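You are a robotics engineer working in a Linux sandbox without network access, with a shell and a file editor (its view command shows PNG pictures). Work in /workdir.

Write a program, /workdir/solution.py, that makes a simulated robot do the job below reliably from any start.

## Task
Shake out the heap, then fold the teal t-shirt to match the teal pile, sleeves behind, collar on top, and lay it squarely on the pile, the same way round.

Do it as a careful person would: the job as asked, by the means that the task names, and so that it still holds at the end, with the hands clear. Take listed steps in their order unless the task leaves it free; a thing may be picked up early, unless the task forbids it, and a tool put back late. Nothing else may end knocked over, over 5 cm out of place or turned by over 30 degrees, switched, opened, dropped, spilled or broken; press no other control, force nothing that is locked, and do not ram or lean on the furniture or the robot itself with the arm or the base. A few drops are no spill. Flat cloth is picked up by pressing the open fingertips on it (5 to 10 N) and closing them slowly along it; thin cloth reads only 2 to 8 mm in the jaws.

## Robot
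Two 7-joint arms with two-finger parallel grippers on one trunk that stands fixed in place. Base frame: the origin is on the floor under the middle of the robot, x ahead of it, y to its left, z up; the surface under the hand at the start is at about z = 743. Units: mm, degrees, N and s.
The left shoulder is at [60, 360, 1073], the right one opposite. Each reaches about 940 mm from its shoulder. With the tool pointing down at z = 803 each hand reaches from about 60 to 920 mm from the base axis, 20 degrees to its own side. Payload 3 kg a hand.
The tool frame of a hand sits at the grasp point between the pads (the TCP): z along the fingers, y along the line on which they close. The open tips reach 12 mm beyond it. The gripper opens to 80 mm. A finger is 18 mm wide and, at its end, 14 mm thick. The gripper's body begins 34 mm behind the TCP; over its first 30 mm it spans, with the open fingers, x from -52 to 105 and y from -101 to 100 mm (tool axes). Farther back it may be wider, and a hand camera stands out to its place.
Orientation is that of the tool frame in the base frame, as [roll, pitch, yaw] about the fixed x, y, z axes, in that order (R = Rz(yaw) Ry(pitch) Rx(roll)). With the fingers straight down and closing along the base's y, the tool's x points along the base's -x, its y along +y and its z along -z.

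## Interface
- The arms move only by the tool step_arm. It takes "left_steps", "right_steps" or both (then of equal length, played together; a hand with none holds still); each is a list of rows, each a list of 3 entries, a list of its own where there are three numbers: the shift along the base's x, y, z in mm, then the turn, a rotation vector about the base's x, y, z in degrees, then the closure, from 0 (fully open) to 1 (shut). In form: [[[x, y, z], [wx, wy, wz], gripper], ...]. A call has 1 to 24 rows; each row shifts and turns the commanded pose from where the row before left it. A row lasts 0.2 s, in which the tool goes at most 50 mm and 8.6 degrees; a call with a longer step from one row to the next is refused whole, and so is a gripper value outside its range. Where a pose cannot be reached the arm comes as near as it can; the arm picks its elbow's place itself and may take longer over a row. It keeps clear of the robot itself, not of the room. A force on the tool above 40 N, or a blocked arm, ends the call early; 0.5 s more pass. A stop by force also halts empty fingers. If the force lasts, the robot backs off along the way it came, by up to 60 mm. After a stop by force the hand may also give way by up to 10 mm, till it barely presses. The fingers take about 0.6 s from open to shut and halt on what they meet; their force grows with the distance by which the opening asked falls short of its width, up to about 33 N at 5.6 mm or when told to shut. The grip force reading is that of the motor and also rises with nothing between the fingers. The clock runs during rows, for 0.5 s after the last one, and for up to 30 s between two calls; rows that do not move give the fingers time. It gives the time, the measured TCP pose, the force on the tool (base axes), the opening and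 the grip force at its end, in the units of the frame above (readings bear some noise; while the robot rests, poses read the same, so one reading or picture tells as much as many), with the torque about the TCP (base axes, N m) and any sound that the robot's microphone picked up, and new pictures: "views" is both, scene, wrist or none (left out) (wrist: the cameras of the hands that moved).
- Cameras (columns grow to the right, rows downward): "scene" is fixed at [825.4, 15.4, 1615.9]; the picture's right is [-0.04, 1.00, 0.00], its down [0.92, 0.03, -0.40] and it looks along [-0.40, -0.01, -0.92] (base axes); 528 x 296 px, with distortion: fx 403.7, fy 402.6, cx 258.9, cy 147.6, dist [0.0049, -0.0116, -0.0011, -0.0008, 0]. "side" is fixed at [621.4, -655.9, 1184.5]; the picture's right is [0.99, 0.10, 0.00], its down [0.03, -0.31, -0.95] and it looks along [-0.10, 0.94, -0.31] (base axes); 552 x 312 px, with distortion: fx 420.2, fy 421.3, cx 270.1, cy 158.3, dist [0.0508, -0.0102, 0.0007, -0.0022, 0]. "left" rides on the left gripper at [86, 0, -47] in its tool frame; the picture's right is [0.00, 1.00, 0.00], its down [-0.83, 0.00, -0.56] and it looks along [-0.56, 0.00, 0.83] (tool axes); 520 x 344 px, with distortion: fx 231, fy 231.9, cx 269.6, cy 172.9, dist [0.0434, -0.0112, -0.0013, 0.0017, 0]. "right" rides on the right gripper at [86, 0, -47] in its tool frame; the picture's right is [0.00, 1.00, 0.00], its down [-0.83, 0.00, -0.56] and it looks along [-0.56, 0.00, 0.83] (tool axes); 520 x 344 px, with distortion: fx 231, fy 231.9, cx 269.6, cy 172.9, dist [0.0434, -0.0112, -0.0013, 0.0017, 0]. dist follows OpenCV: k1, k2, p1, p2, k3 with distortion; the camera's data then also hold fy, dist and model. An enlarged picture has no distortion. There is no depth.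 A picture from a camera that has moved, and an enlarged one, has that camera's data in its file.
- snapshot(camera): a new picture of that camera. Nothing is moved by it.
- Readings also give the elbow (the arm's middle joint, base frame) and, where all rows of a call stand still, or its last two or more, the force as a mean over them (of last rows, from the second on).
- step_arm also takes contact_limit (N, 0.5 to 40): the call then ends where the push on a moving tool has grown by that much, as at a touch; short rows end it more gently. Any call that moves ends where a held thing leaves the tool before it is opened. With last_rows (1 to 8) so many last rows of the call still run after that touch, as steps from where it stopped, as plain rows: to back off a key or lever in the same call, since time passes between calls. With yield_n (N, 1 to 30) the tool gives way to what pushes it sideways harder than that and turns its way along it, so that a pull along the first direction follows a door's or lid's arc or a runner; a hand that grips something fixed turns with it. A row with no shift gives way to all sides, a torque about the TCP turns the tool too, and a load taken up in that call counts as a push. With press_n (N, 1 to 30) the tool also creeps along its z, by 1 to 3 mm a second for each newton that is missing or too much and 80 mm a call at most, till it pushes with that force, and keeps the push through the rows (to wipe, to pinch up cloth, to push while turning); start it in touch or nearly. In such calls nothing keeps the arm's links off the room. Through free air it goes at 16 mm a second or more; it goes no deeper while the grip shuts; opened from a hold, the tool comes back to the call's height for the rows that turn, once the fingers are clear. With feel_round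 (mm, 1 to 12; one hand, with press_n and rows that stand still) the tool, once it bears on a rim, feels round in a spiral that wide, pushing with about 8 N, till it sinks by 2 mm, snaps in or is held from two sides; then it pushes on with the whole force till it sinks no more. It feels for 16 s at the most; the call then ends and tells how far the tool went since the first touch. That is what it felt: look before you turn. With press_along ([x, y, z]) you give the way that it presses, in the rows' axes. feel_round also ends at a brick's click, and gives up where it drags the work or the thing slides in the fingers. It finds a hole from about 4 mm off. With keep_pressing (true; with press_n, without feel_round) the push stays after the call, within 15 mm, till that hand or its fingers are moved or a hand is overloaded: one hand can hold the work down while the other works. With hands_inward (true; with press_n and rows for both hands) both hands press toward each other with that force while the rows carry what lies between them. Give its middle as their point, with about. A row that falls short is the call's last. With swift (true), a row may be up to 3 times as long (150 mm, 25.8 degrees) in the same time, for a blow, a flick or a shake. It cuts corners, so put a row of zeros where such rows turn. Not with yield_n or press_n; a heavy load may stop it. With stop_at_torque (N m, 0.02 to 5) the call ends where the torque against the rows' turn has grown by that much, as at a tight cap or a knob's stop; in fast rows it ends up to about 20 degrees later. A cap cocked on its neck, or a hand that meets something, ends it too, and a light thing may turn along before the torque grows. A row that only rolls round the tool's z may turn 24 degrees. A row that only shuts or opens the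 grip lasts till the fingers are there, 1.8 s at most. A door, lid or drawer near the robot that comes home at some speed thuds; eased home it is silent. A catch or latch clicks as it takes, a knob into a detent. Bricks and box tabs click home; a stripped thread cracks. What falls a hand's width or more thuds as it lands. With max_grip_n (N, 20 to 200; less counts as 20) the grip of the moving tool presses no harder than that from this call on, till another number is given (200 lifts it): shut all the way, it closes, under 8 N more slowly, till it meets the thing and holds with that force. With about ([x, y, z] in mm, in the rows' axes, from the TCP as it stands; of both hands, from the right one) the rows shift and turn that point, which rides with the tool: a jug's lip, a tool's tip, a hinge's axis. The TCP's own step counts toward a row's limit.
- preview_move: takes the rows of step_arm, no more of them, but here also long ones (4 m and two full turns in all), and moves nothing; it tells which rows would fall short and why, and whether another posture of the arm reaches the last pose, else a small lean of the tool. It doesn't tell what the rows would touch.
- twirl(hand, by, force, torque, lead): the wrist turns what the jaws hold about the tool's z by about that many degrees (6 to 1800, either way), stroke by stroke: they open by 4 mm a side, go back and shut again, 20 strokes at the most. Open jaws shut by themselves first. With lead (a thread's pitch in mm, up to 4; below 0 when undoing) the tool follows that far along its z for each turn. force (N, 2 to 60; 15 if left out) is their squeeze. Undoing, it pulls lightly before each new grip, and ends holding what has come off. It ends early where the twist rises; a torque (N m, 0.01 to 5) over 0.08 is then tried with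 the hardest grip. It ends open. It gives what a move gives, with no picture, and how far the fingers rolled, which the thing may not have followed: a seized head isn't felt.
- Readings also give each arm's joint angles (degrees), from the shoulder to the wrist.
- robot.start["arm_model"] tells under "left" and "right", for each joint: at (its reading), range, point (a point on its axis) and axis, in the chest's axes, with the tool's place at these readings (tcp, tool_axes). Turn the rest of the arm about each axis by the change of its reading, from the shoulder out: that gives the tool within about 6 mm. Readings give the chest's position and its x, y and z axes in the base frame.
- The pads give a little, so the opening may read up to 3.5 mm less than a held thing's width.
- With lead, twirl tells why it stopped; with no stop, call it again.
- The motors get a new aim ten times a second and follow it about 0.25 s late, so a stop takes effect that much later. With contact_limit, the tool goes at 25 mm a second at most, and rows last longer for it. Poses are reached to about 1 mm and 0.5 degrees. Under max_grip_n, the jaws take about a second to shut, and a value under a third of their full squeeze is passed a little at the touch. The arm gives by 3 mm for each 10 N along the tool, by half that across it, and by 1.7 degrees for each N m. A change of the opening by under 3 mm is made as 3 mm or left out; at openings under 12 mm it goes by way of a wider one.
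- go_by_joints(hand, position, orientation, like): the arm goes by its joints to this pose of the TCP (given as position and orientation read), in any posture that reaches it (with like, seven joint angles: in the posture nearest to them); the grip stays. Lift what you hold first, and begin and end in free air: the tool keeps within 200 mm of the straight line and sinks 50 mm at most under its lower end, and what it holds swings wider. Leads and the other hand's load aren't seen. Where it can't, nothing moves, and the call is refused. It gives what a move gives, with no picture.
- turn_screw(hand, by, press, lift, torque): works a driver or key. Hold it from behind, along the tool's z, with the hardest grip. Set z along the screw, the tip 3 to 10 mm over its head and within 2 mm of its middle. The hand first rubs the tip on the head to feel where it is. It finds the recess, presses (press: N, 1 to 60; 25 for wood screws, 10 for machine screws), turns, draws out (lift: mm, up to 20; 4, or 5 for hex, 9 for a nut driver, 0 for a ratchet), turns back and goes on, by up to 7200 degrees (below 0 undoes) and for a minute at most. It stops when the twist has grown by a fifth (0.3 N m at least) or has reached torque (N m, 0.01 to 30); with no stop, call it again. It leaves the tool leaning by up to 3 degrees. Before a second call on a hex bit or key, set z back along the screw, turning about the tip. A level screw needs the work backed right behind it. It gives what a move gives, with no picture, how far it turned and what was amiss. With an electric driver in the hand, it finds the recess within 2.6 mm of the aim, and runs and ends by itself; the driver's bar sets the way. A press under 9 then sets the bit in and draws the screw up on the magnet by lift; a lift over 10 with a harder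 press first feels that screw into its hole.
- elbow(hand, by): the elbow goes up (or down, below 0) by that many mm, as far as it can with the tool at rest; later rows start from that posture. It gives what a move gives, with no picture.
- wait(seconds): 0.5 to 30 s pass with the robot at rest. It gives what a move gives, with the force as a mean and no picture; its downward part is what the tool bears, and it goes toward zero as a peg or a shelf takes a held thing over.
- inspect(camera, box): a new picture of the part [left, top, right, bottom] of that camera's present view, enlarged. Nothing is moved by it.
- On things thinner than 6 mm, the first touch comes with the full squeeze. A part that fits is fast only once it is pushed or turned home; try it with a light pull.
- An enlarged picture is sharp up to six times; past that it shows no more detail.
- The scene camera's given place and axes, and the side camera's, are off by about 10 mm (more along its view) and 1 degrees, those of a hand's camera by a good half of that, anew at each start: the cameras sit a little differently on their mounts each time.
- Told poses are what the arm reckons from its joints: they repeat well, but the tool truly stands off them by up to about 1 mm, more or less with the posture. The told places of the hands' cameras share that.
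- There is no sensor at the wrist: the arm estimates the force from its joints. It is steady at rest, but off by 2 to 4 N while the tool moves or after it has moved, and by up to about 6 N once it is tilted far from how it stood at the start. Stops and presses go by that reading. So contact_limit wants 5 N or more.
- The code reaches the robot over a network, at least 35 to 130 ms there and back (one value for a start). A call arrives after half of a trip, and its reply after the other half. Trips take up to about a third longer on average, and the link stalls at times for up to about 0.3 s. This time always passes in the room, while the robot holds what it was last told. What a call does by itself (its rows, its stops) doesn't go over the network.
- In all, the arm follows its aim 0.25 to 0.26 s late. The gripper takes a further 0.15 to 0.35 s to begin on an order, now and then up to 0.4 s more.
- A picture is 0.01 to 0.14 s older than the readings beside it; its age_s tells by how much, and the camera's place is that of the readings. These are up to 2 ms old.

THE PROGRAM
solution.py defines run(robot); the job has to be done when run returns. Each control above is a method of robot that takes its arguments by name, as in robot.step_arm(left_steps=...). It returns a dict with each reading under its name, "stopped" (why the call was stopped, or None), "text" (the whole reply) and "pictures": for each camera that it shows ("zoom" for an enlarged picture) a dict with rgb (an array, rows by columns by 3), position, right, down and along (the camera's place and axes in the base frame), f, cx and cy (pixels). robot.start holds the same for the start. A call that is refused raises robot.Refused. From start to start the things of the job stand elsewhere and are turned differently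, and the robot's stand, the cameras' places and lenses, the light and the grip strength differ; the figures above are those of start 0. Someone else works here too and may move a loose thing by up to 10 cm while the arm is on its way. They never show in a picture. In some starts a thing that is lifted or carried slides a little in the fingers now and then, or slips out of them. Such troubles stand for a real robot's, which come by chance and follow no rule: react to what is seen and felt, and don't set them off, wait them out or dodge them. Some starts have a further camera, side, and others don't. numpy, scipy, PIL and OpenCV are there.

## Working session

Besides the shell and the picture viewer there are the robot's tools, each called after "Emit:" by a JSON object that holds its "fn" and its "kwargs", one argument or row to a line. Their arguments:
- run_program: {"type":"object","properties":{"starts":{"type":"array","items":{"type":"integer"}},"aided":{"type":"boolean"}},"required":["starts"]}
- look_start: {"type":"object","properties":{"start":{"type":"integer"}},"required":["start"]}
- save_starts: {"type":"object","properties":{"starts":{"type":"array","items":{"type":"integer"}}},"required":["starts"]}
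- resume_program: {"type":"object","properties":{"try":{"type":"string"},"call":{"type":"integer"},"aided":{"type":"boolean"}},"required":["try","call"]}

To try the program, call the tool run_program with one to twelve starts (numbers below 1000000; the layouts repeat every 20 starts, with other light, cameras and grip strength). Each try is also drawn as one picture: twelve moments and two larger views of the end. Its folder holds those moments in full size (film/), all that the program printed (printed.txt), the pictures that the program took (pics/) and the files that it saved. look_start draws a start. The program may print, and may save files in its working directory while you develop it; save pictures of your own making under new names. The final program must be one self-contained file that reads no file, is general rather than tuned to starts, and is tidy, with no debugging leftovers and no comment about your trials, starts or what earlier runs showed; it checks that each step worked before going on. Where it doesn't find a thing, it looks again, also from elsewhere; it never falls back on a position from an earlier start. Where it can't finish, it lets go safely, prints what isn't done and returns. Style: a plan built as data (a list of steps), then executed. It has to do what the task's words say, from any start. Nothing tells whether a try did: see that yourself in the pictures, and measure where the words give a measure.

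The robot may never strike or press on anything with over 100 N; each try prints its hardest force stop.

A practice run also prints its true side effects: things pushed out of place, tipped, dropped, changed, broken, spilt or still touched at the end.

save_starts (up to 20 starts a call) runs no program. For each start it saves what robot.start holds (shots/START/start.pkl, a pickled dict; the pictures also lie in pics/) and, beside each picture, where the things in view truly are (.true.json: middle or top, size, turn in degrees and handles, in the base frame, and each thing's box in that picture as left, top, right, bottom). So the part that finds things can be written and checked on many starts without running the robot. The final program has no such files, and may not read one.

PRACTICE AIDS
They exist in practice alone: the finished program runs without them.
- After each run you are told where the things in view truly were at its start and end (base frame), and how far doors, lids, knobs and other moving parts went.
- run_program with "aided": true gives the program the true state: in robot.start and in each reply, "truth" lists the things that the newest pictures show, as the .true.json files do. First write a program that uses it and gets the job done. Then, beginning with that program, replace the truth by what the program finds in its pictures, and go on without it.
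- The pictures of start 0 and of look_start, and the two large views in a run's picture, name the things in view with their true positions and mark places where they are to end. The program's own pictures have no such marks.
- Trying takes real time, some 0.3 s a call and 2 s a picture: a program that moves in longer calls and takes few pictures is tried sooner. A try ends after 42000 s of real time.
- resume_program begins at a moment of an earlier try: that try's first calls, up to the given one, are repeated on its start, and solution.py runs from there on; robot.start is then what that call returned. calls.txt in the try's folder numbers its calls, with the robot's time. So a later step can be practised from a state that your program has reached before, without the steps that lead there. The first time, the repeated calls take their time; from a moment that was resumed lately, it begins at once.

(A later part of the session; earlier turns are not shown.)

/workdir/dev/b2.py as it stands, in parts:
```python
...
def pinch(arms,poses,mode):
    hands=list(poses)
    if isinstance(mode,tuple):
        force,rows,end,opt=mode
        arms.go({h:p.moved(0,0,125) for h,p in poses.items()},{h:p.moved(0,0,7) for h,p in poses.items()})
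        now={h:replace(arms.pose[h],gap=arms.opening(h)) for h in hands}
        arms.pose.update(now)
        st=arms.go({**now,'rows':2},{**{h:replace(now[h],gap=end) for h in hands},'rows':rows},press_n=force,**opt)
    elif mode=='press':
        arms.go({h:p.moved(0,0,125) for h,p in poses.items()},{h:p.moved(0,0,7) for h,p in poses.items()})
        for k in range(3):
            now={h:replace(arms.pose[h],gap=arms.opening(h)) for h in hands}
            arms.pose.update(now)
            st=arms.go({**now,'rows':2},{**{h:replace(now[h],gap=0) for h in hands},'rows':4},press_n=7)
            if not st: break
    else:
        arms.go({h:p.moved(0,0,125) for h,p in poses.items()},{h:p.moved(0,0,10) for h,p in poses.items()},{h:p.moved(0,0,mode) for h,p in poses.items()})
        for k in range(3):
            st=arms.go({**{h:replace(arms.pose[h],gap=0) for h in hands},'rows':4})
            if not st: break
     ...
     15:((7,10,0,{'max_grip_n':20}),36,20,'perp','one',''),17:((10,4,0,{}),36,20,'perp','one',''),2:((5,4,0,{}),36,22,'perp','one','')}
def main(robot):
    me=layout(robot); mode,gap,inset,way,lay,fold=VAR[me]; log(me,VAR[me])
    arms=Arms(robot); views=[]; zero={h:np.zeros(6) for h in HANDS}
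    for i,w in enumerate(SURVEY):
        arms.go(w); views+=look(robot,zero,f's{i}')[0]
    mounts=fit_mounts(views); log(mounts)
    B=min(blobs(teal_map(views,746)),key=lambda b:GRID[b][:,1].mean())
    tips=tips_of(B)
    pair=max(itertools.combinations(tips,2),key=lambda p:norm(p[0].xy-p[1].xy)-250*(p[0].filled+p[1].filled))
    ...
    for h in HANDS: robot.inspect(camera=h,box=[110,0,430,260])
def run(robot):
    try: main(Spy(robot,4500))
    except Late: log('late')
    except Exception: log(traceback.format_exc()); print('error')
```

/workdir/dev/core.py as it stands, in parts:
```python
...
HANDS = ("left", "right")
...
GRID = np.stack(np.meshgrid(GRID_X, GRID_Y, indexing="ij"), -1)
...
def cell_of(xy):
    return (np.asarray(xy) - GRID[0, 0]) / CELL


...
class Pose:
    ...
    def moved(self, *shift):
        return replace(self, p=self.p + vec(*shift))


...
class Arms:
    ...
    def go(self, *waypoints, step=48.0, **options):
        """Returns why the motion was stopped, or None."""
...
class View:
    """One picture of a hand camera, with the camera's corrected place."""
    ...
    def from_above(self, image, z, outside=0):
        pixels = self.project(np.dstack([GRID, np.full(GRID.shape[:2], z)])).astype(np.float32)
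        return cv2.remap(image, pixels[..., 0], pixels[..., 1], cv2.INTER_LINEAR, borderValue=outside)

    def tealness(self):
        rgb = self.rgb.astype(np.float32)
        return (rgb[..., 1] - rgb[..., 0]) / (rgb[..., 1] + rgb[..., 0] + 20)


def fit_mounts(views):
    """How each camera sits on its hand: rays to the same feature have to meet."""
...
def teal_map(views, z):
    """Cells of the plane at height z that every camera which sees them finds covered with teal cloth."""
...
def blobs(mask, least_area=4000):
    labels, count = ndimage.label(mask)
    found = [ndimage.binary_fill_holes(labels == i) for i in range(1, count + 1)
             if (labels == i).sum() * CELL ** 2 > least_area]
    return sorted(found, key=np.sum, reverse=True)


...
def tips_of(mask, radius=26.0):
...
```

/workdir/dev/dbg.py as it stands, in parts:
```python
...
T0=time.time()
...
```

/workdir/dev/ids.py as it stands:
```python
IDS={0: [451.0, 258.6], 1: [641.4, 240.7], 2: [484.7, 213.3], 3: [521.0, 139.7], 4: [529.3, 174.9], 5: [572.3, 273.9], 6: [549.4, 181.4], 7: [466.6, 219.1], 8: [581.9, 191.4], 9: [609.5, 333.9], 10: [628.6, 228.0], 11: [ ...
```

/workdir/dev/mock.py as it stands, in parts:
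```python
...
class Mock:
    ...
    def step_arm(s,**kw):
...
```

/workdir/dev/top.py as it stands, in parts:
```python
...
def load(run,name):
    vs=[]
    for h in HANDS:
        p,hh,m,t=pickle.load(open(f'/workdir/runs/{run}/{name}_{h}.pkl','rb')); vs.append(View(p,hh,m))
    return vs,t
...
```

```bash
cd /workdir; tail -n 20 runs/007_start2/log.txt | cut -c1-250; cat runs/007_start2/calls.txt | tail -3; ls runs/007_start4/pics | tail; for d in runs/007_start{8,7,11,2}; do ls -la --time-style=full-iso $d | head -5; done
```

```text
    ~~~~~^^^^^^^^^^^^^^^^^^^^^
  File "solution.py", line 403, in pinch
    st=arms.go({**now,'rows':2},{**{h:replace(now[h],gap=end) for h in hands},'rows':rows},press_n=force,**opt)
  File "solution.py", line 188, in go
    stopped = self.play(hands, path[first:first + size], options)
  File "solution.py", line 206, in play
    self.send(**steps, **options)
    ~~~~~~~~~^^^^^^^^^^^^^^^^^^^^
  File "solution.py", line 217, in send
    self.reply = self.robot.step_arm(**arguments)
                 ~~~~~~~~~~~~~~~~~~~^^^^^^^^^^^^^
  File "solution.py", line 380, in call
    r=fn(**kw)
           ~~~~~~~~~~~~^^
Refused: the controller broke the call off; the robot may have moved

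9 8.7 s snapshot
10 11.8 s step_arm
11 15.2 s step_arm
012_left.json
012_left.png
012_right.json
012_right.png
012_scene.json
012_scene.png
013_zoom.json
013_zoom.png
014_zoom.json
014_zoom.png
total 3212
drwxr-xr-x  4 agent agent   4096 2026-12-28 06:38:36.710381434 +0000 .
drwxr-xr-x 41 agent agent   4096 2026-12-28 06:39:17.570379599 +0000 ..
drwxr-xr-x  2 agent agent   4096 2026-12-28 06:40:18.942207282 +0000 .link
-rw-r--r--  1 agent agent   1711 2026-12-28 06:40:18.934376844 +0000 log.txt
total 3212
drwxr-xr-x  4 agent agent   4096 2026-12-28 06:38:31.190381682 +0000 .
drwxr-xr-x 41 agent agent   4096 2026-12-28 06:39:17.570379599 +0000 ..
drwxr-xr-x  2 agent agent   4096 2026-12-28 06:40:11.767010716 +0000 .link
-rw-r--r--  1 agent agent   1723 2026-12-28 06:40:11.758377166 +0000 log.txt
total 3212
drwxr-xr-x  4 agent agent   4096 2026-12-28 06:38:34.554381531 +0000 .
drwxr-xr-x 41 agent agent   4096 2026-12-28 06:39:17.570379599 +0000 ..
drwxr-xr-x  2 agent agent   4096 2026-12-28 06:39:59.557384494 +0000 .link
-rw-r--r--  1 agent agent   1949 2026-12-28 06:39:59.550377714 +0000 log.txt
total 4356
drwxr-xr-x  4 agent agent    4096 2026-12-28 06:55:02.314337172 +0000 .
drwxr-xr-x 41 agent agent    4096 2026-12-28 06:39:17.570379599 +0000 ..
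-rw-r--r--  1 agent agent     191 1970-01-01 00:00:00.000000000 +0000 calls.txt
drwxr-xr-x  2 agent agent    4096 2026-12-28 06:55:02.302337173 +0000 film
```

View /workdir/runs/007_start2/film.png

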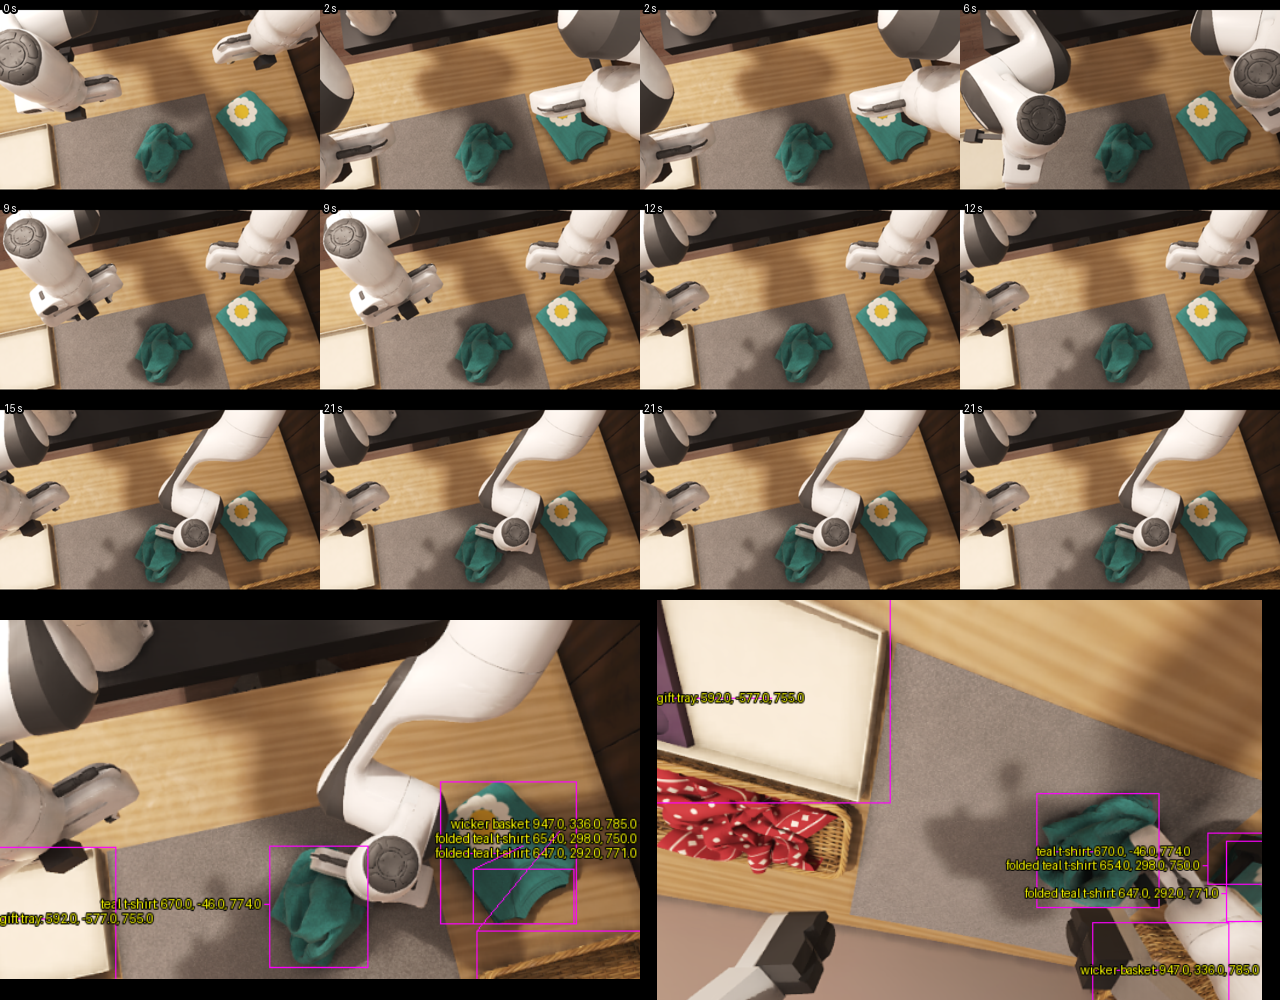

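```bash
cd /workdir; for d in runs/007_start{4,18,9,13,19,12,15,17,2}; do echo $d $(stat -c %y $d/solution.py | cut -c12-19) $(stat -c %y $d/log.txt | cut -c12-19) $(stat -c %y $d/film | cut -c12-19); done; python3 - <<'E'
import cv2,numpy as np,glob
ims=[]
for s in (4,9,19,18,13,12,15,17):
    for f in sorted(glob.glob(f'/workdir/runs/007_start{s}/pics/*zoom.png'))[:1]:
        im=cv2.resize(cv2.imread(f),(380,360)); cv2.putText(im,str(s),(5,20),0,0.7,(0,0,255),2); ims.append(im)
cv2.imwrite('/workdir/v/z.png',np.vstack([np.hstack(ims[:4]),np.hstack(ims[4:8])]))
E
```

```text
runs/007_start4 06:39:17 06:47:56 06:51:22
runs/007_start18 06:37:50 06:46:44 06:50:43
runs/007_start9 06:38:02 06:47:19 06:50:54
runs/007_start13 06:39:05 06:48:23 06:50:47
runs/007_start19 06:39:10 06:48:31 06:52:13
runs/007_start12 06:38:46 06:46:39 06:49:55
runs/007_start15 06:37:48 06:47:49 06:50:53
runs/007_start17 06:38:47 06:47:07 06:50:44
runs/007_start2 06:38:46 06:51:54 06:55:02
```

View /workdir/v/z.png

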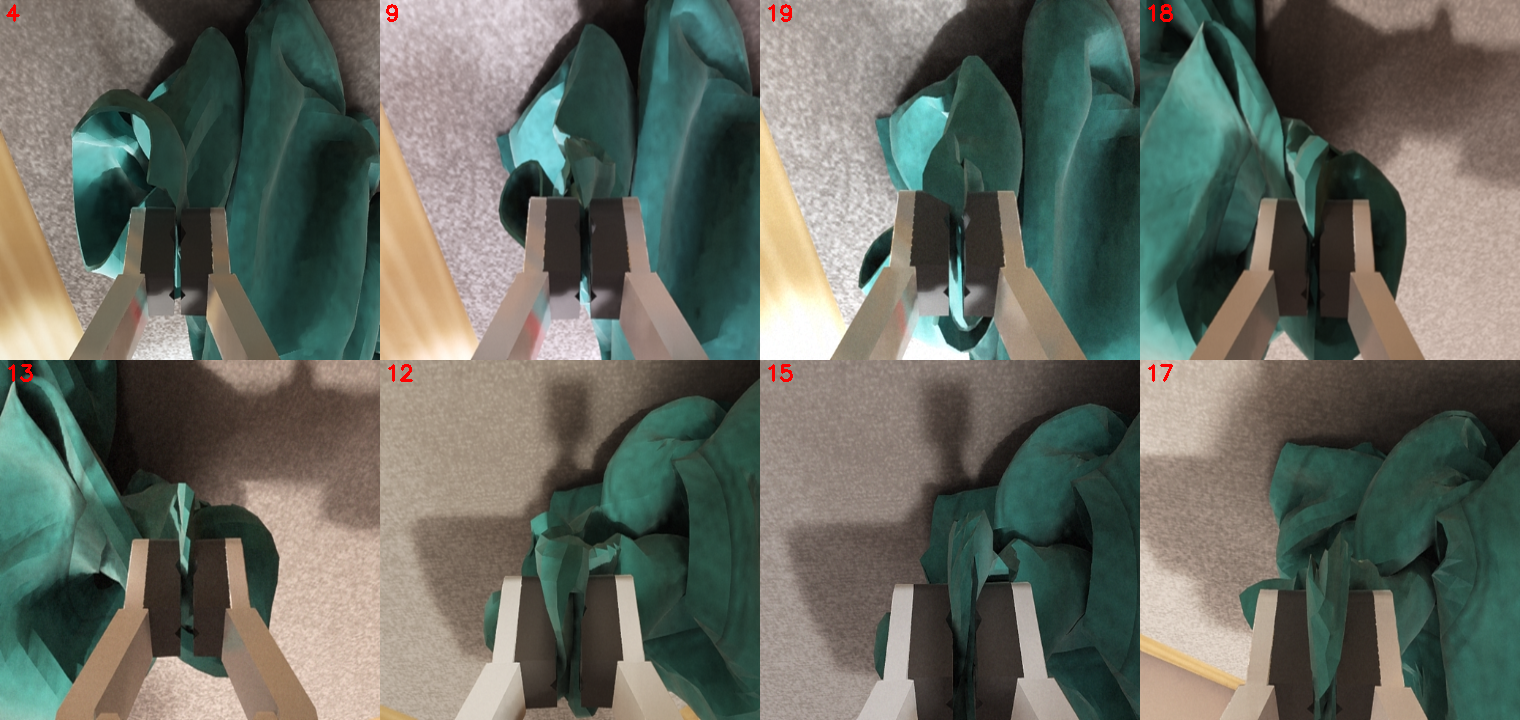

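```bash
cd /workdir; python3 - <<'E'
s=open('dev/b2.py').read()
s=s.replace("""    if isinstance(mode,tuple):
""","""    if isinstance(mode,dict):
        arms.go({h:p.moved(0,0,125) for h,p in poses.items()},{h:p.moved(0,0,10) for h,p in poses.items()},{h:p.moved(0,0,mode.get('z',6)) for h,p in poses.items()})
        if 'press' in mode: arms.go({h:arms.pose[h] for h in hands},press_n=mode['press'])
        for gap,rows,up in mode['close']:
            arms.go({**{h:replace(arms.pose[h].moved(0,0,up),gap=gap) for h in hands},'rows':rows},**mode.get('opt',{}))
    elif isinstance(mode,tuple):
""")
a=s.index("VAR={"); b=s.index("def main")
s=s[:a]+"""VAR={8:(1.0,36,22,'along','drag','tuck'),7:((5,12,0,{}),44,18,'perp','drag','over'),11:((7,4,0,{}),36,20,'perp','one',''),
     9:(dict(z=1.0,close=[(30,1,0),(14,1,0),(0,1,0)]),50,18,'perp','drag',''),
     4:(dict(press=7,close=[(0,1,0)]),40,22,'perp','drag',''),
     19:(dict(press=7,close=[(0,4,2.4)]),40,22,'perp','drag',''),
     5:(dict(press=7,close=[(0,1,0)],opt={'max_grip_n':20}),40,20,'perp','drag',''),
     10:(dict(z=3,close=[(0,4,2.4)]),40,20,'perp','drag',''),
     12:(dict(press=4,close=[(16,2,0),(0,1,2)]),40,20,'perp','drag',''),
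     15:(dict(z=6,close=[(0,1,0)]),40,20,'perp','drag',''),
     13:(dict(z=2,close=[(14,3,1.5),(0,1,3)]),36,18,'perp','drag',''),
     18:(dict(z=4,close=[(0,3,1.5)]),36,18,'perp','drag','')}
"""+s[b:]
s=s.replace("def run(robot):\n","""def run(robot):
    import threading
    def beat():
        while True: open('beat.txt','w').write('%.0f'%(time.time()-T0)); time.sleep(10)
    threading.Thread(target=beat,daemon=True).start()
""")
open('dev/b3.py','w').write(s)
E
cat dev/core.py dev/ids.py dev/dbg.py dev/b3.py > solution.py; python3 -c "import solution"
```

```text
(no output)
```

Emit:
{"fn": "run_program", "kwargs": {
  "starts": [8,7,11,9,4,19,5,10,12,15,13,18],
  "aided": true
}}

```text
start 8: the simulator could not run this start; take another

start 7: the simulator could not run this start; take another

start 11: the simulator could not run this start; take another

start 9: the program ran to its end; ended at 25 s after 16 calls; force stops 0; side effects: tee is still touched; picture: runs/008_start9/film.png
truly, at the start (base frame, mm): teal t-shirt middle [667.0, 4.0, 775.0], its own corners (two of the hem, then the upper outer ends) [[746.0, 9.0, 744.0], [674.0, -1.0, 744.0], [618.0, 102.0, 744.0], [722.0, -73.0, 744.0]], the middle of its top edge [583.0, 26.0, 748.0], 20% lying open; folded teal t-shirt middle [655.0, 375.0, 771.0], turned -96.0 degrees; folded teal t-shirt middle [665.0, 372.0, 750.0], turned -99.0 degrees; gift tray middle [592.0, -527.0, 755.0], turned -90.0 degrees
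truly, at the end (base frame, mm): teal t-shirt middle [670.0, 10.0, 790.0], its own corners (two of the hem, then the upper outer ends) [[746.0, 9.0, 744.0], [668.0, 3.0, 745.0], [621.0, 100.0, 844.0], [724.0, -70.0, 842.0]], the middle of its top edge [582.0, 24.0, 748.0], 19% lying open; folded teal t-shirt middle [655.0, 375.0, 771.0], turned -96.0 degrees; folded teal t-shirt middle [665.0, 372.0, 750.0], turned -99.0 degrees; wicker basket middle [945.0, 393.0, 785.0], turned -90.0 degrees

start 4: the program ran to its end; ended at 22 s after 15 calls; force stops 0; side effects: tee is still touched; picture: runs/008_start4/film.png
truly, at the start (base frame, mm): teal t-shirt middle [667.0, -46.0, 775.0], its own corners (two of the hem, then the upper outer ends) [[746.0, -41.0, 744.0], [674.0, -51.0, 744.0], [618.0, 52.0, 744.0], [722.0, -123.0, 744.0]], the middle of its top edge [583.0, -24.0, 748.0], 20% lying open; folded teal t-shirt middle [643.0, 288.0, 771.0], turned -90.0 degrees; folded teal t-shirt middle [653.0, 291.0, 750.0], turned -93.0 degrees; gift tray middle [592.0, -577.0, 755.0], turned -90.0 degrees
truly, at the end (base frame, mm): teal t-shirt middle [668.0, -43.0, 789.0], its own corners (two of the hem, then the upper outer ends) [[746.0, -41.0, 744.0], [674.0, -50.0, 745.0], [622.0, 53.0, 836.0], [724.0, -119.0, 834.0]], the middle of its top edge [582.0, -25.0, 748.0], 19% lying open; folded teal t-shirt middle [643.0, 288.0, 771.0], turned -90.0 degrees; folded teal t-shirt middle [653.0, 291.0, 750.0], turned -93.0 degrees; wicker basket middle [945.0, 343.0, 785.0], turned -90.0 degrees

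start 19: the simulator could not run this start; take another

start 5: the program ran to its end; ended at 18 s after 15 calls; force stops 0; side effects: tee is still touched; picture: runs/008_start5/film.png
truly, at the start (base frame, mm): teal t-shirt middle [669.0, -23.0, 778.0], its own corners (two of the hem, then the upper outer ends) [[677.0, 20.0, 744.0], [697.0, -30.0, 745.0], [680.0, -139.0, 744.0], [612.0, 16.0, 744.0]], the middle of its top edge [669.0, -53.0, 800.0], 18% lying open; folded teal t-shirt middle [659.0, 283.0, 771.0], turned -93.0 degrees; folded teal t-shirt middle [669.0, 283.0, 750.0], turned -96.0 degrees
truly, at the end (base frame, mm): teal t-shirt middle [663.0, -33.0, 791.0], its own corners (two of the hem, then the upper outer ends) [[672.0, 24.0, 823.0], [697.0, -30.0, 745.0], [674.0, -134.0, 836.0], [612.0, 17.0, 744.0]], the middle of its top edge [666.0, -76.0, 800.0], 19% lying open; folded teal t-shirt middle [659.0, 283.0, 771.0], turned -93.0 degrees; folded teal t-shirt middle [669.0, 283.0, 750.0], turned -96.0 degrees; wicker basket middle [945.0, 343.0, 785.0], turned -90.0 degrees

start 10: the simulator could not run this start; take another

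start 12: the program ran to its end; ended at 19 s after 16 calls; force stops 0; side effects: tee is still touched; picture: runs/008_start12/film.png
truly, at the start (base frame, mm): teal t-shirt middle [669.0, -24.0, 778.0], its own corners (two of the hem, then the upper outer ends) [[677.0, 20.0, 744.0], [697.0, -30.0, 745.0], [680.0, -139.0, 744.0], [612.0, 15.0, 744.0]], the middle of its top edge [669.0, -53.0, 800.0], 18% lying open; folded teal t-shirt middle [597.0, 290.0, 771.0], turned -116.0 degrees; folded teal t-shirt middle [606.0, 294.0, 750.0], turned -119.0 degrees
truly, at the end (base frame, mm): teal t-shirt middle [675.0, -18.0, 807.0], its own corners (two of the hem, then the upper outer ends) [[671.0, 50.0, 781.0], [701.0, -29.0, 745.0], [675.0, -138.0, 836.0], [615.0, 16.0, 744.0]], the middle of its top edge [669.0, -53.0, 822.0], 18% lying open; folded teal t-shirt middle [597.0, 290.0, 771.0], turned -116.0 degrees; folded teal t-shirt middle [606.0, 294.0, 750.0], turned -119.0 degrees; wicker basket middle [945.0, 342.0, 785.0], turned -90.0 degrees

start 15: the program ran to its end; ended at 16 s after 14 calls; force stops 0; side effects: tee is still touched; picture: runs/008_start15/film.png
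truly, at the start (base frame, mm): teal t-shirt middle [669.0, -23.0, 778.0], its own corners (two of the hem, then the upper outer ends) [[677.0, 20.0, 744.0], [697.0, -30.0, 745.0], [680.0, -139.0, 744.0], [612.0, 16.0, 744.0]], the middle of its top edge [669.0, -53.0, 800.0], 18% lying open; folded teal t-shirt middle [645.0, 332.0, 771.0], turned -75.0 degrees; folded teal t-shirt middle [655.0, 345.0, 750.0], turned -78.0 degrees
truly, at the end (base frame, mm): teal t-shirt middle [662.0, -31.0, 791.0], its own corners (two of the hem, then the upper outer ends) [[660.0, 57.0, 760.0], [697.0, -30.0, 745.0], [675.0, -141.0, 834.0], [612.0, 16.0, 744.0]], the middle of its top edge [664.0, -67.0, 809.0], 19% lying open; folded teal t-shirt middle [645.0, 332.0, 771.0], turned -75.0 degrees; folded teal t-shirt middle [655.0, 345.0, 750.0], turned -78.0 degrees; wicker basket middle [945.0, 343.0, 785.0], turned -90.0 degrees

start 13: the program ran to its end; ended at 17 s after 15 calls; force stops 0; side effects: tee is still touched; picture: runs/008_start13/film.png
truly, at the start (base frame, mm): teal t-shirt middle [671.0, 0.0, 778.0], its own corners (two of the hem, then the upper outer ends) [[663.0, -43.0, 744.0], [643.0, 7.0, 745.0], [660.0, 116.0, 744.0], [728.0, -39.0, 744.0]], the middle of its top edge [671.0, 30.0, 800.0], 18% lying open; folded teal t-shirt middle [613.0, 334.0, 771.0], turned -110.0 degrees; folded teal t-shirt middle [622.0, 337.0, 750.0], turned -113.0 degrees; gift tray middle [592.0, -527.0, 755.0], turned -90.0 degrees
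truly, at the end (base frame, mm): teal t-shirt middle [678.0, 12.0, 791.0], its own corners (two of the hem, then the upper outer ends) [[671.0, -44.0, 805.0], [643.0, 6.0, 745.0], [646.0, 106.0, 828.0], [728.0, -40.0, 744.0]], the middle of its top edge [681.0, 60.0, 793.0], 19% lying open; folded teal t-shirt middle [613.0, 334.0, 771.0], turned -110.0 degrees; folded teal t-shirt middle [622.0, 337.0, 750.0], turned -113.0 degrees; wicker basket middle [945.0, 393.0, 785.0], turned -90.0 degrees

start 18: the simulator could not run this start; take another
```

```bash
cd /workdir; for d in runs/008_*; do echo "== $d $(ls $d | grep -c film.png) beat $(cat $d/beat.txt)"; grep "^\[" $d/log.txt | tail -n +4 | cut -c1-220; done
```

```text
== runs/008_start10 0 beat 760
[10   162s   12.6] pinch n12  | l [673, 46, 760.1] F[-0.1, 0.0, 1.8] o40.0 | r [684, -126, 761.3] F[-1.0, -1.6, 4.2] o39.8 
== runs/008_start11 0 beat 700
[10    48s   11.1]  n3  | l [520, 329, 1049.7] F[0.8, -1.1, -0.7] o80.0 | r [520, -200, 1020.0] F[2.3, -1.4, 1.4] o80.0 
[11   100s   13.3] pinch n8  | l [520, 330, 1049.8] F[2.5, -0.9, -0.8] o80.0 | r [682, -125, 763.0] F[0.9, -0.7, 2.7] o36.0 
== runs/008_start12 1 beat 960
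[10   301s   13.5] pinch n12  | l [675, 42, 763.7] F[2.1, 1.6, 3.4] o39.8 | r [683, -126, 761.7] F[-0.6, -1.2, 1.4] o40.0 
[11   394s   14.3] pinch n1 press_n | l [674, 42, 763.7] F[1.6, 1.8, 2.5] o39.8 | r [683, -126, 761.2] F[-0.4, -1.1, 2.1] o40.0 
[12   699s   16.5] pinch n2  | l [673, 42, 763.9] F[-0.1, 1.8, 5.1] o15.9 | r [684, -126, 761.0] F[-1.3, -0.5, 1.8] o15.1 
[13   849s   17.9] pinch n1  | l [673, 42, 765.1] F[0.6, 2.3, 2.4] o8.6 | r [683, -126, 762.7] F[-1.0, -0.3, 1.2] o6.5 
[14   949s   19.0]  n2  | l [673, 42, 854.3] F[-0.2, 0.0, -0.9] o7.5 | r [683, -126, 852.2] F[0.2, -1.2, 1.1] o6.2 
== runs/008_start13 1 beat 780
[10   135s   12.3] pinch n15  | l [637, 95, 759.8] F[-2.8, 1.1, 8.2] o35.8 | r [672, -73, 759.4] F[1.6, -0.5, 2.6] o36.0 
[11   380s   14.2] pinch n3  | l [637, 93, 760.2] F[-2.1, 0.9, 5.5] o12.2 | r [671, -73, 760.2] F[0.8, 0.2, 1.6] o11.9 
[12   575s   15.7] pinch n1  | l [637, 95, 762.2] F[-2.9, -0.3, 4.0] o5.9 | r [671, -73, 763.1] F[-0.7, 1.2, 0.3] o4.9 
[13   766s   17.2]  n2  | l [636, 95, 851.3] F[-0.5, 0.2, 0.1] o4.9 | r [671, -72, 852.5] F[0.8, -1.2, -0.4] o4.9 
== runs/008_start15 1 beat 530
[10   150s   12.3] pinch n13  | l [674, 44, 761.8] F[-0.2, 1.4, -0.4] o40.0 | r [683, -126, 761.1] F[-0.7, -0.6, 0.0] o40.0 
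[11   340s   13.8] pinch n1  | l [674, 44, 762.3] F[0.2, 1.6, 0.2] o3.5 | r [683, -126, 761.8] F[0.9, 1.1, 2.0] o4.7 
[12   497s   15.2]  n2  | l [673, 44, 850.8] F[1.4, 1.3, 0.3] o3.4 | r [682, -126, 851.3] F[1.4, 0.5, 1.3] o4.6 
== runs/008_start18 0 beat 740
[10   144s   13.2] pinch n15  | l [635, 43, 760.5] F[-0.2, -0.8, 1.4] o36.0 | r [670, -120, 760.9] F[-0.6, -0.7, 2.3] o36.0 
== runs/008_start19 0 beat 800
[10   118s   14.7] pinch n17  | l [620, 45, 761.3] F[-0.7, -1.4, -1.3] o40.0 | r [727, -125, 761.2] F[-1.1, -0.1, 0.2] o40.0 
[11   209s   15.4] pinch n1 press_n | l [620, 44, 758.6] F[-0.5, -1.7, 2.0] o40.0 | r [727, -125, 759.2] F[-1.8, -0.3, 2.1] o40.0 
== runs/008_start4 1 beat 900
[10   119s   14.0] pinch n17  | l [622, 42, 761.1] F[1.2, 0.3, 0.8] o40.0 | r [728, -126, 760.6] F[-0.3, 1.0, 2.4] o40.0 
[11   247s   14.8] pinch n1 press_n | l [622, 42, 760.2] F[1.5, 0.4, 2.9] o39.8 | r [728, -126, 759.6] F[-0.4, 1.2, 4.0] o40.0 
[12   796s   20.4] pinch n1  | l [622, 41, 759.8] F[0.0, 0.5, 3.8] o4.4 | r [728, -125, 759.2] F[-0.3, 1.3, 4.1] o4.0 
[13   889s   21.6]  n2  | l [621, 42, 848.7] F[0.3, -0.2, 1.0] o4.2 | r [727, -125, 849.0] F[-0.8, -0.4, 1.3] o4.0 
== runs/008_start5 1 beat 740
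[10   141s   13.7] pinch n13  | l [672, 45, 761.5] F[-0.1, -0.8, 1.4] o39.9 | r [680, -126, 762.3] F[-0.5, -0.4, 0.2] o40.3 
[11   242s   14.5] pinch n1 press_n | l [673, 45, 760.2] F[-0.4, -1.2, 3.0] o39.8 | r [680, -126, 760.0] F[-0.6, -0.5, 0.5] o40.3 
[12   570s   16.9] pinch n1 max_grip_n | l [673, 46, 760.5] F[0.2, 0.0, 3.8] o7.5 | r [680, -125, 759.8] F[-1.0, 0.0, 2.4] o5.9 
[13   721s   18.0]  n2  | l [672, 45, 849.1] F[0.7, -0.2, 1.2] o7.3 | r [680, -125, 849.2] F[1.1, 1.1, 2.5] o5.7 
== runs/008_start7 0 beat 760
[10   169s   15.2] pinch n12  | l [680, 37, 766.2] F[-2.3, 1.6, 10.9] o44.0 | r [686, -124, 761.5] F[-0.7, -1.6, 0.0] o44.0 
== runs/008_start8 0 beat 730
[10   133s   11.3] pinch n10  | l [619, 42, 759.7] F[-3.0, -1.7, 6.0] o35.5 | r [729, -124, 761.6] F[-3.7, -2.3, 10.8] o35.5 
== runs/008_start9 1 beat 1160
[10   121s   14.0] pinch n17  | l [621, 95, 758.6] F[-0.8, 0.8, 8.1] o49.0 | r [729, -78, 758.3] F[0.9, -0.5, 5.6] o49.0 
[11   348s   15.8] pinch n1  | l [621, 95, 757.5] F[-0.2, -1.1, 3.5] o29.3 | r [729, -78, 757.8] F[0.1, -1.6, 6.6] o29.8 
[12   582s   18.0] pinch n1  | l [620, 95, 757.2] F[-1.1, -1.1, 4.9] o14.9 | r [729, -78, 757.9] F[-0.1, -0.6, 4.5] o13.4 
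[13  1067s   23.7] pinch n1  | l [621, 94, 757.2] F[-0.7, 0.2, 4.6] o4.6 | r [729, -78, 757.8] F[-0.2, -0.2, 3.6] o4.3 
[14  1147s   24.7]  n2  | l [620, 95, 844.8] F[1.3, 0.2, 0.7] o4.6 | r [729, -78, 844.9] F[-0.3, -0.7, -0.6] o4.1 
```

```bash
cd /workdir; cat > solution.py <<'E'
import numpy as np
def run(robot):
    L=open('log.txt','w'); t=[robot.start['time_s']]
    def go(tag,rows,**k):
        r=robot.step_arm(right_steps=rows,**k)
        print('%-46s dt %.2f open %.1f gf %.1f z %.1f Fz %.1f %s'%(tag,r['time_s']-t[0],r['right_opening'],r['right_gripper_force'],r['right_position'][2],r['right_force'][2],(r['stopped'] or '')[:60]),file=L,flush=True); t[0]=r['time_s']; return r
    Z=[0,0,0]
    go('still',[[Z,Z,0]]); go('still',[[Z,Z,0]])
    for d in (0,0.5,1,2,4,8,20):
        go(f'shut with shift {d}',[[[0,0,d],Z,1]]); go(' still',[[Z,Z,1]])
        go(f' open with shift {d}',[[[0,0,-d],Z,0]]); go(' still',[[Z,Z,0]])
    for a in (1,3):
        go(f'shut with turn {a}',[[Z,[0,0,a],1]]); go(' open',[[Z,[0,0,-a],0]]); go(' still',[[Z,Z,0]])
    go('to 40',[[Z,Z,.5]])
    go('4 rows to shut',[[Z,Z,g] for g in (.625,.75,.875,1)]); go('to 40',[[Z,Z,.5]])
    go('4 rows to shut, 4 still',[[Z,Z,g] for g in (.625,.75,.875,1,1,1,1,1)]); go('to 40',[[Z,Z,.5]])
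    go('shut, 2 moving',[[Z,Z,1],[[0,0,10],Z,1],[[0,0,-10],Z,1]]); go('to 40',[[Z,Z,.5]])
    go('to 1 mm',[[Z,Z,1-1/80]]); go('to 40',[[Z,Z,.5]])
    go('to 2.5 mm',[[Z,Z,1-2.5/80]]); go('shut',[[Z,Z,1]]); go('to 40',[[Z,Z,.5]])
    go('swift shut',[[Z,Z,1]],swift=True); go('to 40',[[Z,Z,.5]])
    go('limit shut',[[[0,0,1],Z,1]],contact_limit=20); go('to 40',[[Z,Z,.5]])
    go('yield shut',[[Z,Z,1]],yield_n=30); go('to 40',[[Z,Z,.5]])
    go('grip20 shut',[[Z,Z,1]],max_grip_n=20); go('to 40',[[Z,Z,.5]])
    go('grip20 shut shift',[[[0,0,5],Z,1]]); go(' still',[[Z,Z,1]]); go('to 40',[[Z,Z,.5]])
E
```

```text
(no output)
```

Emit:
{"fn": "run_program", "kwargs": {
  "starts": [4],
  "aided": true
}}

```text
start 4: the program ran to its end; ended at 71 s after 59 calls; force stops 0; side effects: none; picture: runs/009_start4/film.png
truly, at the start (base frame, mm): teal t-shirt middle [667.0, -46.0, 775.0], its own corners (two of the hem, then the upper outer ends) [[746.0, -41.0, 744.0], [674.0, -51.0, 744.0], [618.0, 52.0, 744.0], [722.0, -123.0, 744.0]], the middle of its top edge [583.0, -24.0, 748.0], 20% lying open; folded teal t-shirt middle [643.0, 288.0, 771.0], turned -90.0 degrees; folded teal t-shirt middle [653.0, 291.0, 750.0], turned -93.0 degrees; gift tray middle [592.0, -577.0, 755.0], turned -90.0 degrees
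truly, at the end (base frame, mm): teal t-shirt middle [667.0, -46.0, 775.0], its own corners (two of the hem, then the upper outer ends) [[746.0, -41.0, 744.0], [674.0, -51.0, 744.0], [618.0, 52.0, 744.0], [722.0, -123.0, 744.0]], the middle of its top edge [583.0, -24.0, 748.0], 20% lying open; folded teal t-shirt middle [643.0, 288.0, 771.0], turned -90.0 degrees; folded teal t-shirt middle [653.0, 291.0, 750.0], turned -93.0 degrees; gift tray middle [592.0, -577.0, 755.0], turned -90.0 degrees
```

```bash
cd /workdir; cat runs/009_start4/log.txt
```

```text
still                                          dt 1.30 open 80.0 gf 0.0 z 1030.9 Fz -0.1 
still                                          dt 0.80 open 80.0 gf 0.1 z 1030.9 Fz -0.2 
shut with shift 0                              dt 1.90 open 0.0 gf 24.8 z 1030.9 Fz 0.0 
 still                                         dt 0.80 open 0.0 gf 24.8 z 1030.9 Fz -0.1 
 open with shift 0                             dt 1.60 open 80.0 gf 0.1 z 1030.9 Fz -0.2 
 still                                         dt 0.80 open 80.0 gf 0.1 z 1030.9 Fz 0.0 
shut with shift 0.5                            dt 1.40 open 0.0 gf 26.1 z 1031.3 Fz 0.2 
 still                                         dt 0.70 open 0.0 gf 25.7 z 1031.3 Fz 0.3 
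 open with shift 0.5                           dt 1.60 open 79.6 gf 0.2 z 1031.4 Fz 0.2 
 still                                         dt 0.80 open 79.6 gf 0.2 z 1031.4 Fz 0.3 
shut with shift 1                              dt 1.60 open 0.0 gf 16.3 z 1032.5 Fz 0.3 
 still                                         dt 0.80 open 0.0 gf 16.7 z 1032.4 Fz 0.1 
 open with shift 1                             dt 1.30 open 80.0 gf 0.1 z 1031.0 Fz 1.0 
 still                                         dt 0.80 open 80.0 gf 0.0 z 1031.1 Fz 0.9 
shut with shift 2                              dt 1.30 open 0.0 gf 26.0 z 1032.9 Fz 0.7 
 still                                         dt 0.80 open 0.0 gf 25.8 z 1032.8 Fz 0.7 
 open with shift 2                             dt 1.30 open 80.0 gf 0.1 z 1030.5 Fz 0.7 
 still                                         dt 0.80 open 80.0 gf 0.1 z 1030.6 Fz 0.8 
shut with shift 4                              dt 1.30 open 0.0 gf 25.8 z 1035.3 Fz 0.4 
 still                                         dt 0.70 open 0.0 gf 25.6 z 1035.2 Fz 0.4 
 open with shift 4                             dt 1.30 open 80.0 gf 0.0 z 1030.8 Fz 1.2 
 still                                         dt 0.80 open 80.0 gf 0.1 z 1030.8 Fz 1.2 
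shut with shift 8                              dt 1.50 open 0.0 gf 22.2 z 1039.1 Fz -0.3 
 still                                         dt 0.80 open 0.0 gf 22.1 z 1039.0 Fz 0.0 
 open with shift 8                             dt 1.30 open 80.0 gf 0.1 z 1031.1 Fz 0.9 
 still                                         dt 0.80 open 80.0 gf 0.0 z 1031.2 Fz 1.0 
shut with shift 20                             dt 1.20 open 0.0 gf 25.9 z 1051.6 Fz 2.0 
 still                                         dt 0.80 open 0.0 gf 25.6 z 1051.5 Fz 1.9 
 open with shift 20                            dt 1.30 open 79.6 gf 0.1 z 1031.0 Fz 2.2 
 still                                         dt 0.80 open 79.6 gf 0.0 z 1031.1 Fz 2.2 
shut with turn 1                               dt 1.30 open 0.0 gf 17.3 z 1031.1 Fz 2.3 
 open                                          dt 1.20 open 80.0 gf 0.0 z 1031.1 Fz 2.5 
 still                                         dt 0.80 open 80.0 gf 0.1 z 1031.1 Fz 2.5 
shut with turn 3                               dt 1.50 open 0.0 gf 25.8 z 1031.1 Fz 2.7 
 open                                          dt 1.30 open 79.6 gf 0.0 z 1031.1 Fz 2.1 
 still                                         dt 0.70 open 79.6 gf 0.0 z 1031.1 Fz 2.2 
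to 40                                          dt 1.40 open 40.4 gf 0.0 z 1031.1 Fz 2.1 
4 rows to shut                                 dt 1.80 open 0.0 gf 22.3 z 1031.1 Fz 2.1 
to 40                                          dt 1.20 open 40.0 gf 0.0 z 1031.1 Fz 2.1 
4 rows to shut, 4 still                        dt 2.30 open 0.0 gf 25.9 z 1031.1 Fz 2.1 
to 40                                          dt 1.20 open 40.0 gf 0.0 z 1031.1 Fz 2.1 
shut, 2 moving                                 dt 1.60 open 0.0 gf 25.9 z 1030.5 Fz 1.7 
to 40                                          dt 1.40 open 40.0 gf 0.1 z 1030.7 Fz 1.7 
to 1 mm                                        dt 1.20 open 0.0 gf 26.1 z 1030.7 Fz 1.7 
to 40                                          dt 1.40 open 40.0 gf 0.0 z 1030.7 Fz 1.7 
to 2.5 mm                                      dt 1.20 open 2.0 gf 0.1 z 1030.7 Fz 1.7 
shut                                           dt 1.30 open 0.0 gf 25.5 z 1030.7 Fz 1.7 
to 40                                          dt 1.30 open 40.0 gf 0.0 z 1030.7 Fz 1.7 
swift shut                                     dt 1.20 open 0.0 gf 25.7 z 1030.7 Fz 1.7 
to 40                                          dt 1.20 open 40.0 gf 0.1 z 1030.7 Fz 1.7 
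limit shut                                     dt 1.20 open 0.0 gf 25.9 z 1032.1 Fz 1.7 
to 40                                          dt 1.20 open 40.0 gf 0.0 z 1032.0 Fz 1.7 
yield shut                                     dt 1.10 open 0.0 gf 25.3 z 1032.0 Fz 1.7 
to 40                                          dt 1.40 open 40.0 gf 0.2 z 1032.0 Fz 1.6 
grip20 shut                                    dt 2.00 open 0.0 gf 19.2 z 1032.0 Fz 1.8 
to 40                                          dt 1.20 open 40.0 gf 0.1 z 1032.0 Fz 1.7 
grip20 shut shift                              dt 1.20 open 10.2 gf 0.1 z 1037.5 Fz 1.3 
 still                                         dt 0.80 open 0.0 gf 16.6 z 1037.5 Fz 1.5 
to 40                                          dt 1.20 open 40.0 gf 0.1 z 1037.5 Fz 1.3 
```

```bash
cd /workdir; ls runs/004_start5/pics | tail -4; python3 - <<'E'
import cv2,numpy as np,glob
ims=[]
for s in (4,5,10):
    for f in sorted(glob.glob(f'/workdir/runs/004_start{s}/pics/*zoom.png'))[:2]:
        im=cv2.imread(f); print(im.shape); im=cv2.resize(im,(640,520)); ims.append(im)
while len(ims)<4: ims.append(ims[0]*0)
cv2.imwrite('/workdir/v/z.png',np.vstack([np.hstack(ims[:2]),np.hstack(ims[2:4])]))
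E
```

```text
022_zoom.json
022_zoom.png
023_zoom.json
023_zoom.png
(347, 520, 3)
(347, 520, 3)
(347, 520, 3)
(347, 520, 3)
```

View /workdir/v/z.png

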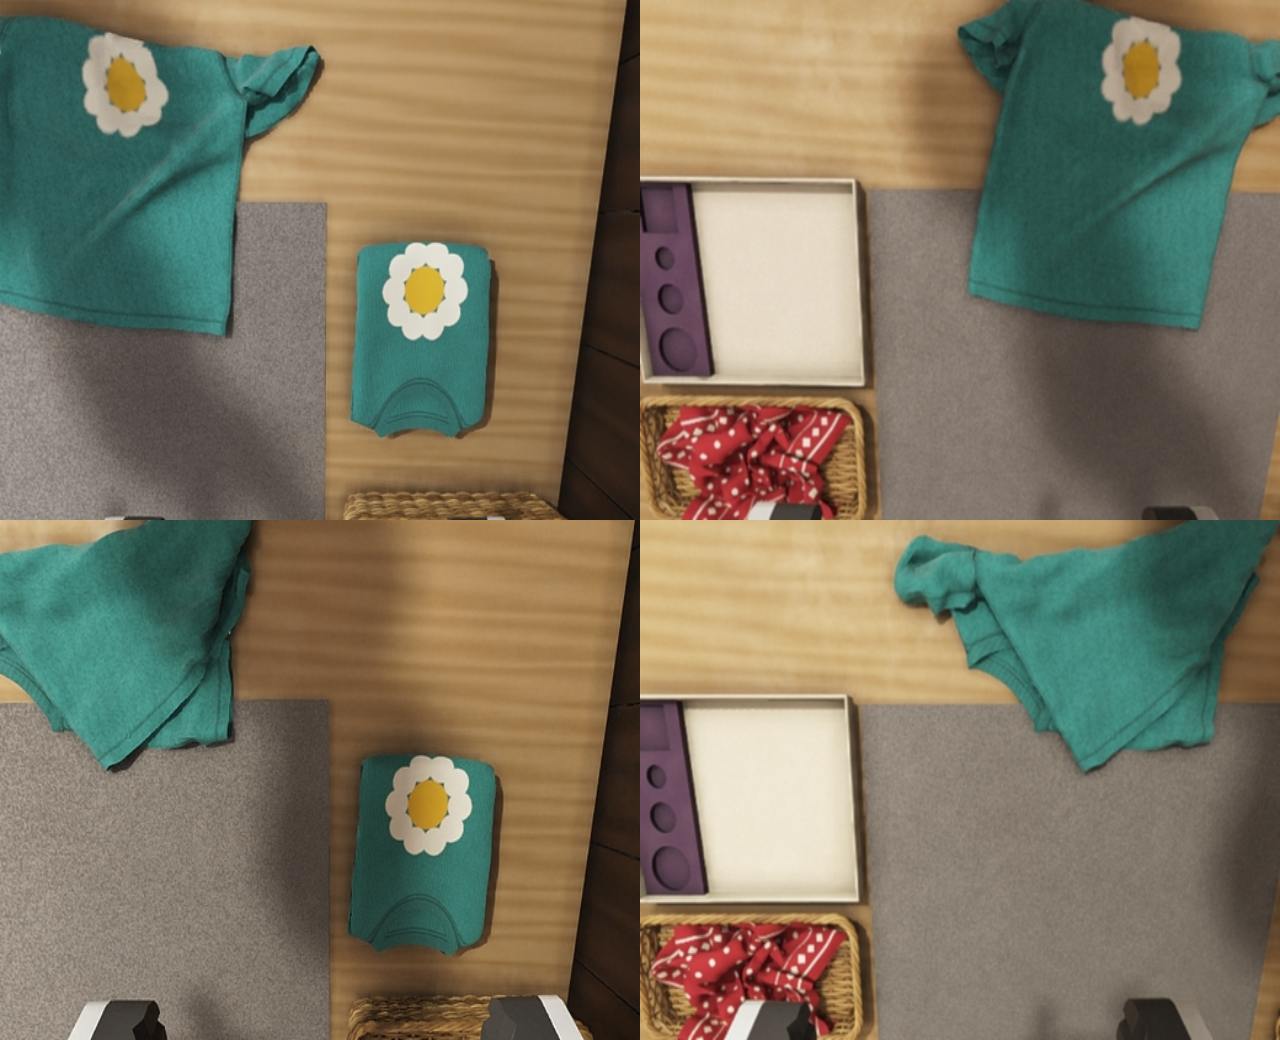

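View /workdir/runs/004_start4/film.png

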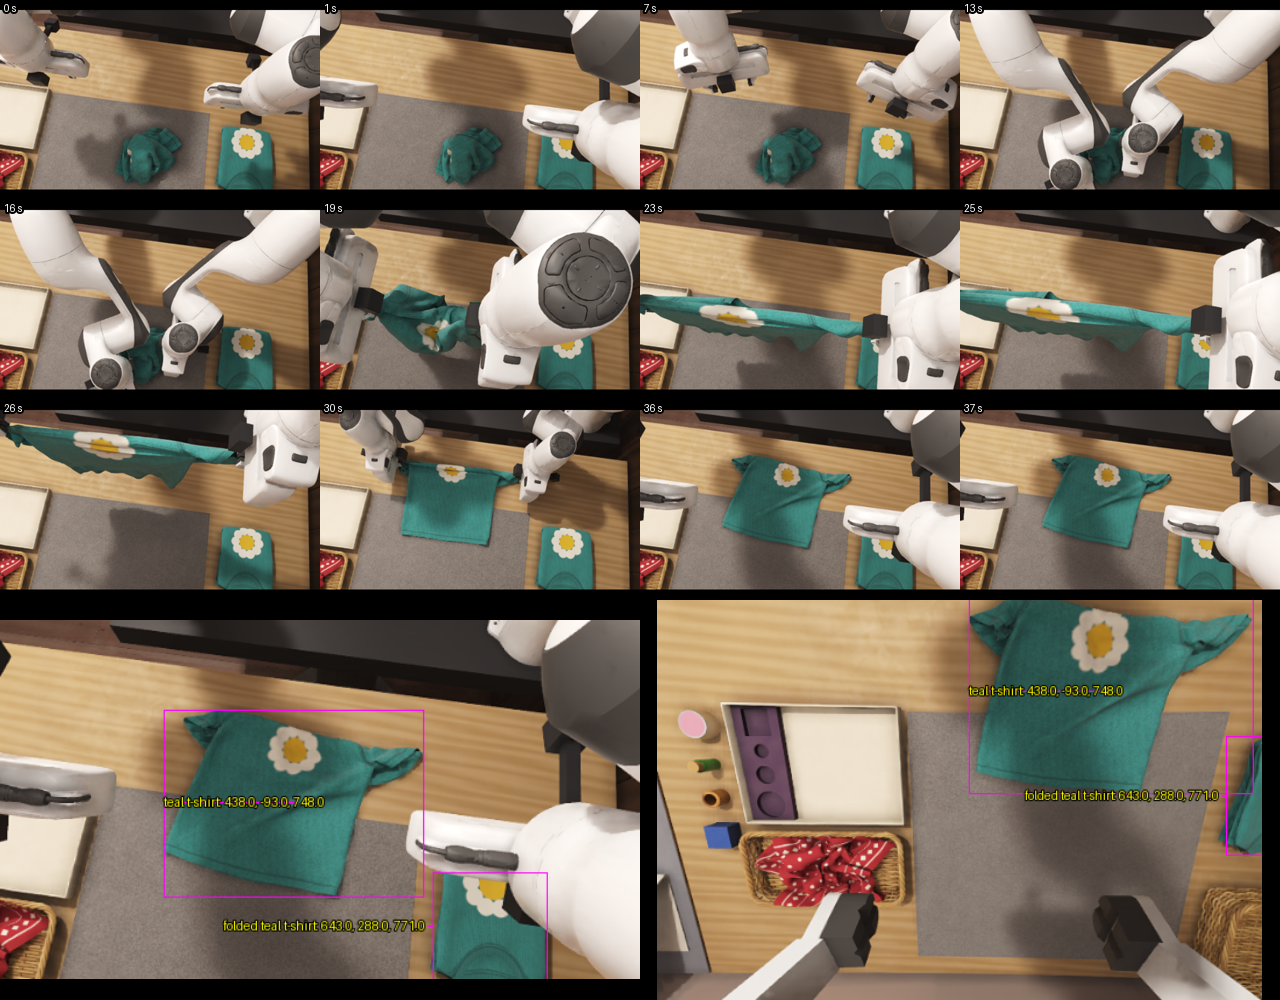

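```bash
cd /workdir; cat > tmp/k.py <<'E'
import sys,pickle; sys.path.insert(0,'/workdir/dev')
from core import *
rows=[]
for run in ('004_start0','004_start1','004_start3','004_start2','004_start5','004_start9'):
    vs=[]
    for i in range(3):
        for h in HANDS:
            p,hh,m,t=pickle.load(open(f'runs/{run}/s{i}_{h}.pkl','rb')); vs.append(View(p,hh,m))
    fit_mounts(vs)
    B=min(blobs(teal_map(vs,746)),key=lambda b:GRID[b][:,1].mean())
    c=cell_of(GRID[B].mean(0)).astype(int); sl=np.s_[c[0]-70:c[0]+70,c[1]-75:c[1]+75]
    ims=[]
    for v in (vs[0],vs[2],vs[3],vs[4]):
        im=v.from_above(v.rgb,746)[:,:,::-1].copy(); ims.append(im[sl])
    for v in (vs[2],vs[3]):
        ims.append(cv2.applyColorMap(np.clip(v.from_above(v.tealness(),746)*300+100,0,255).astype(np.uint8),cv2.COLORMAP_JET)[sl])
    m=np.dstack([B]*3).astype(np.uint8)*120
    for t_ in tips_of(B): cv2.circle(m,tuple(cell_of(t_.xy).astype(int)[::-1].tolist()),2,(0,0,255),-1)
    ims.append(m[sl]); rows.append(np.hstack(ims))
cv2.imwrite('v/z.png',cv2.resize(np.vstack(rows),None,fx=1.5,fy=1.5))
E
python3 tmp/k.py
```

```text
(no output)
```

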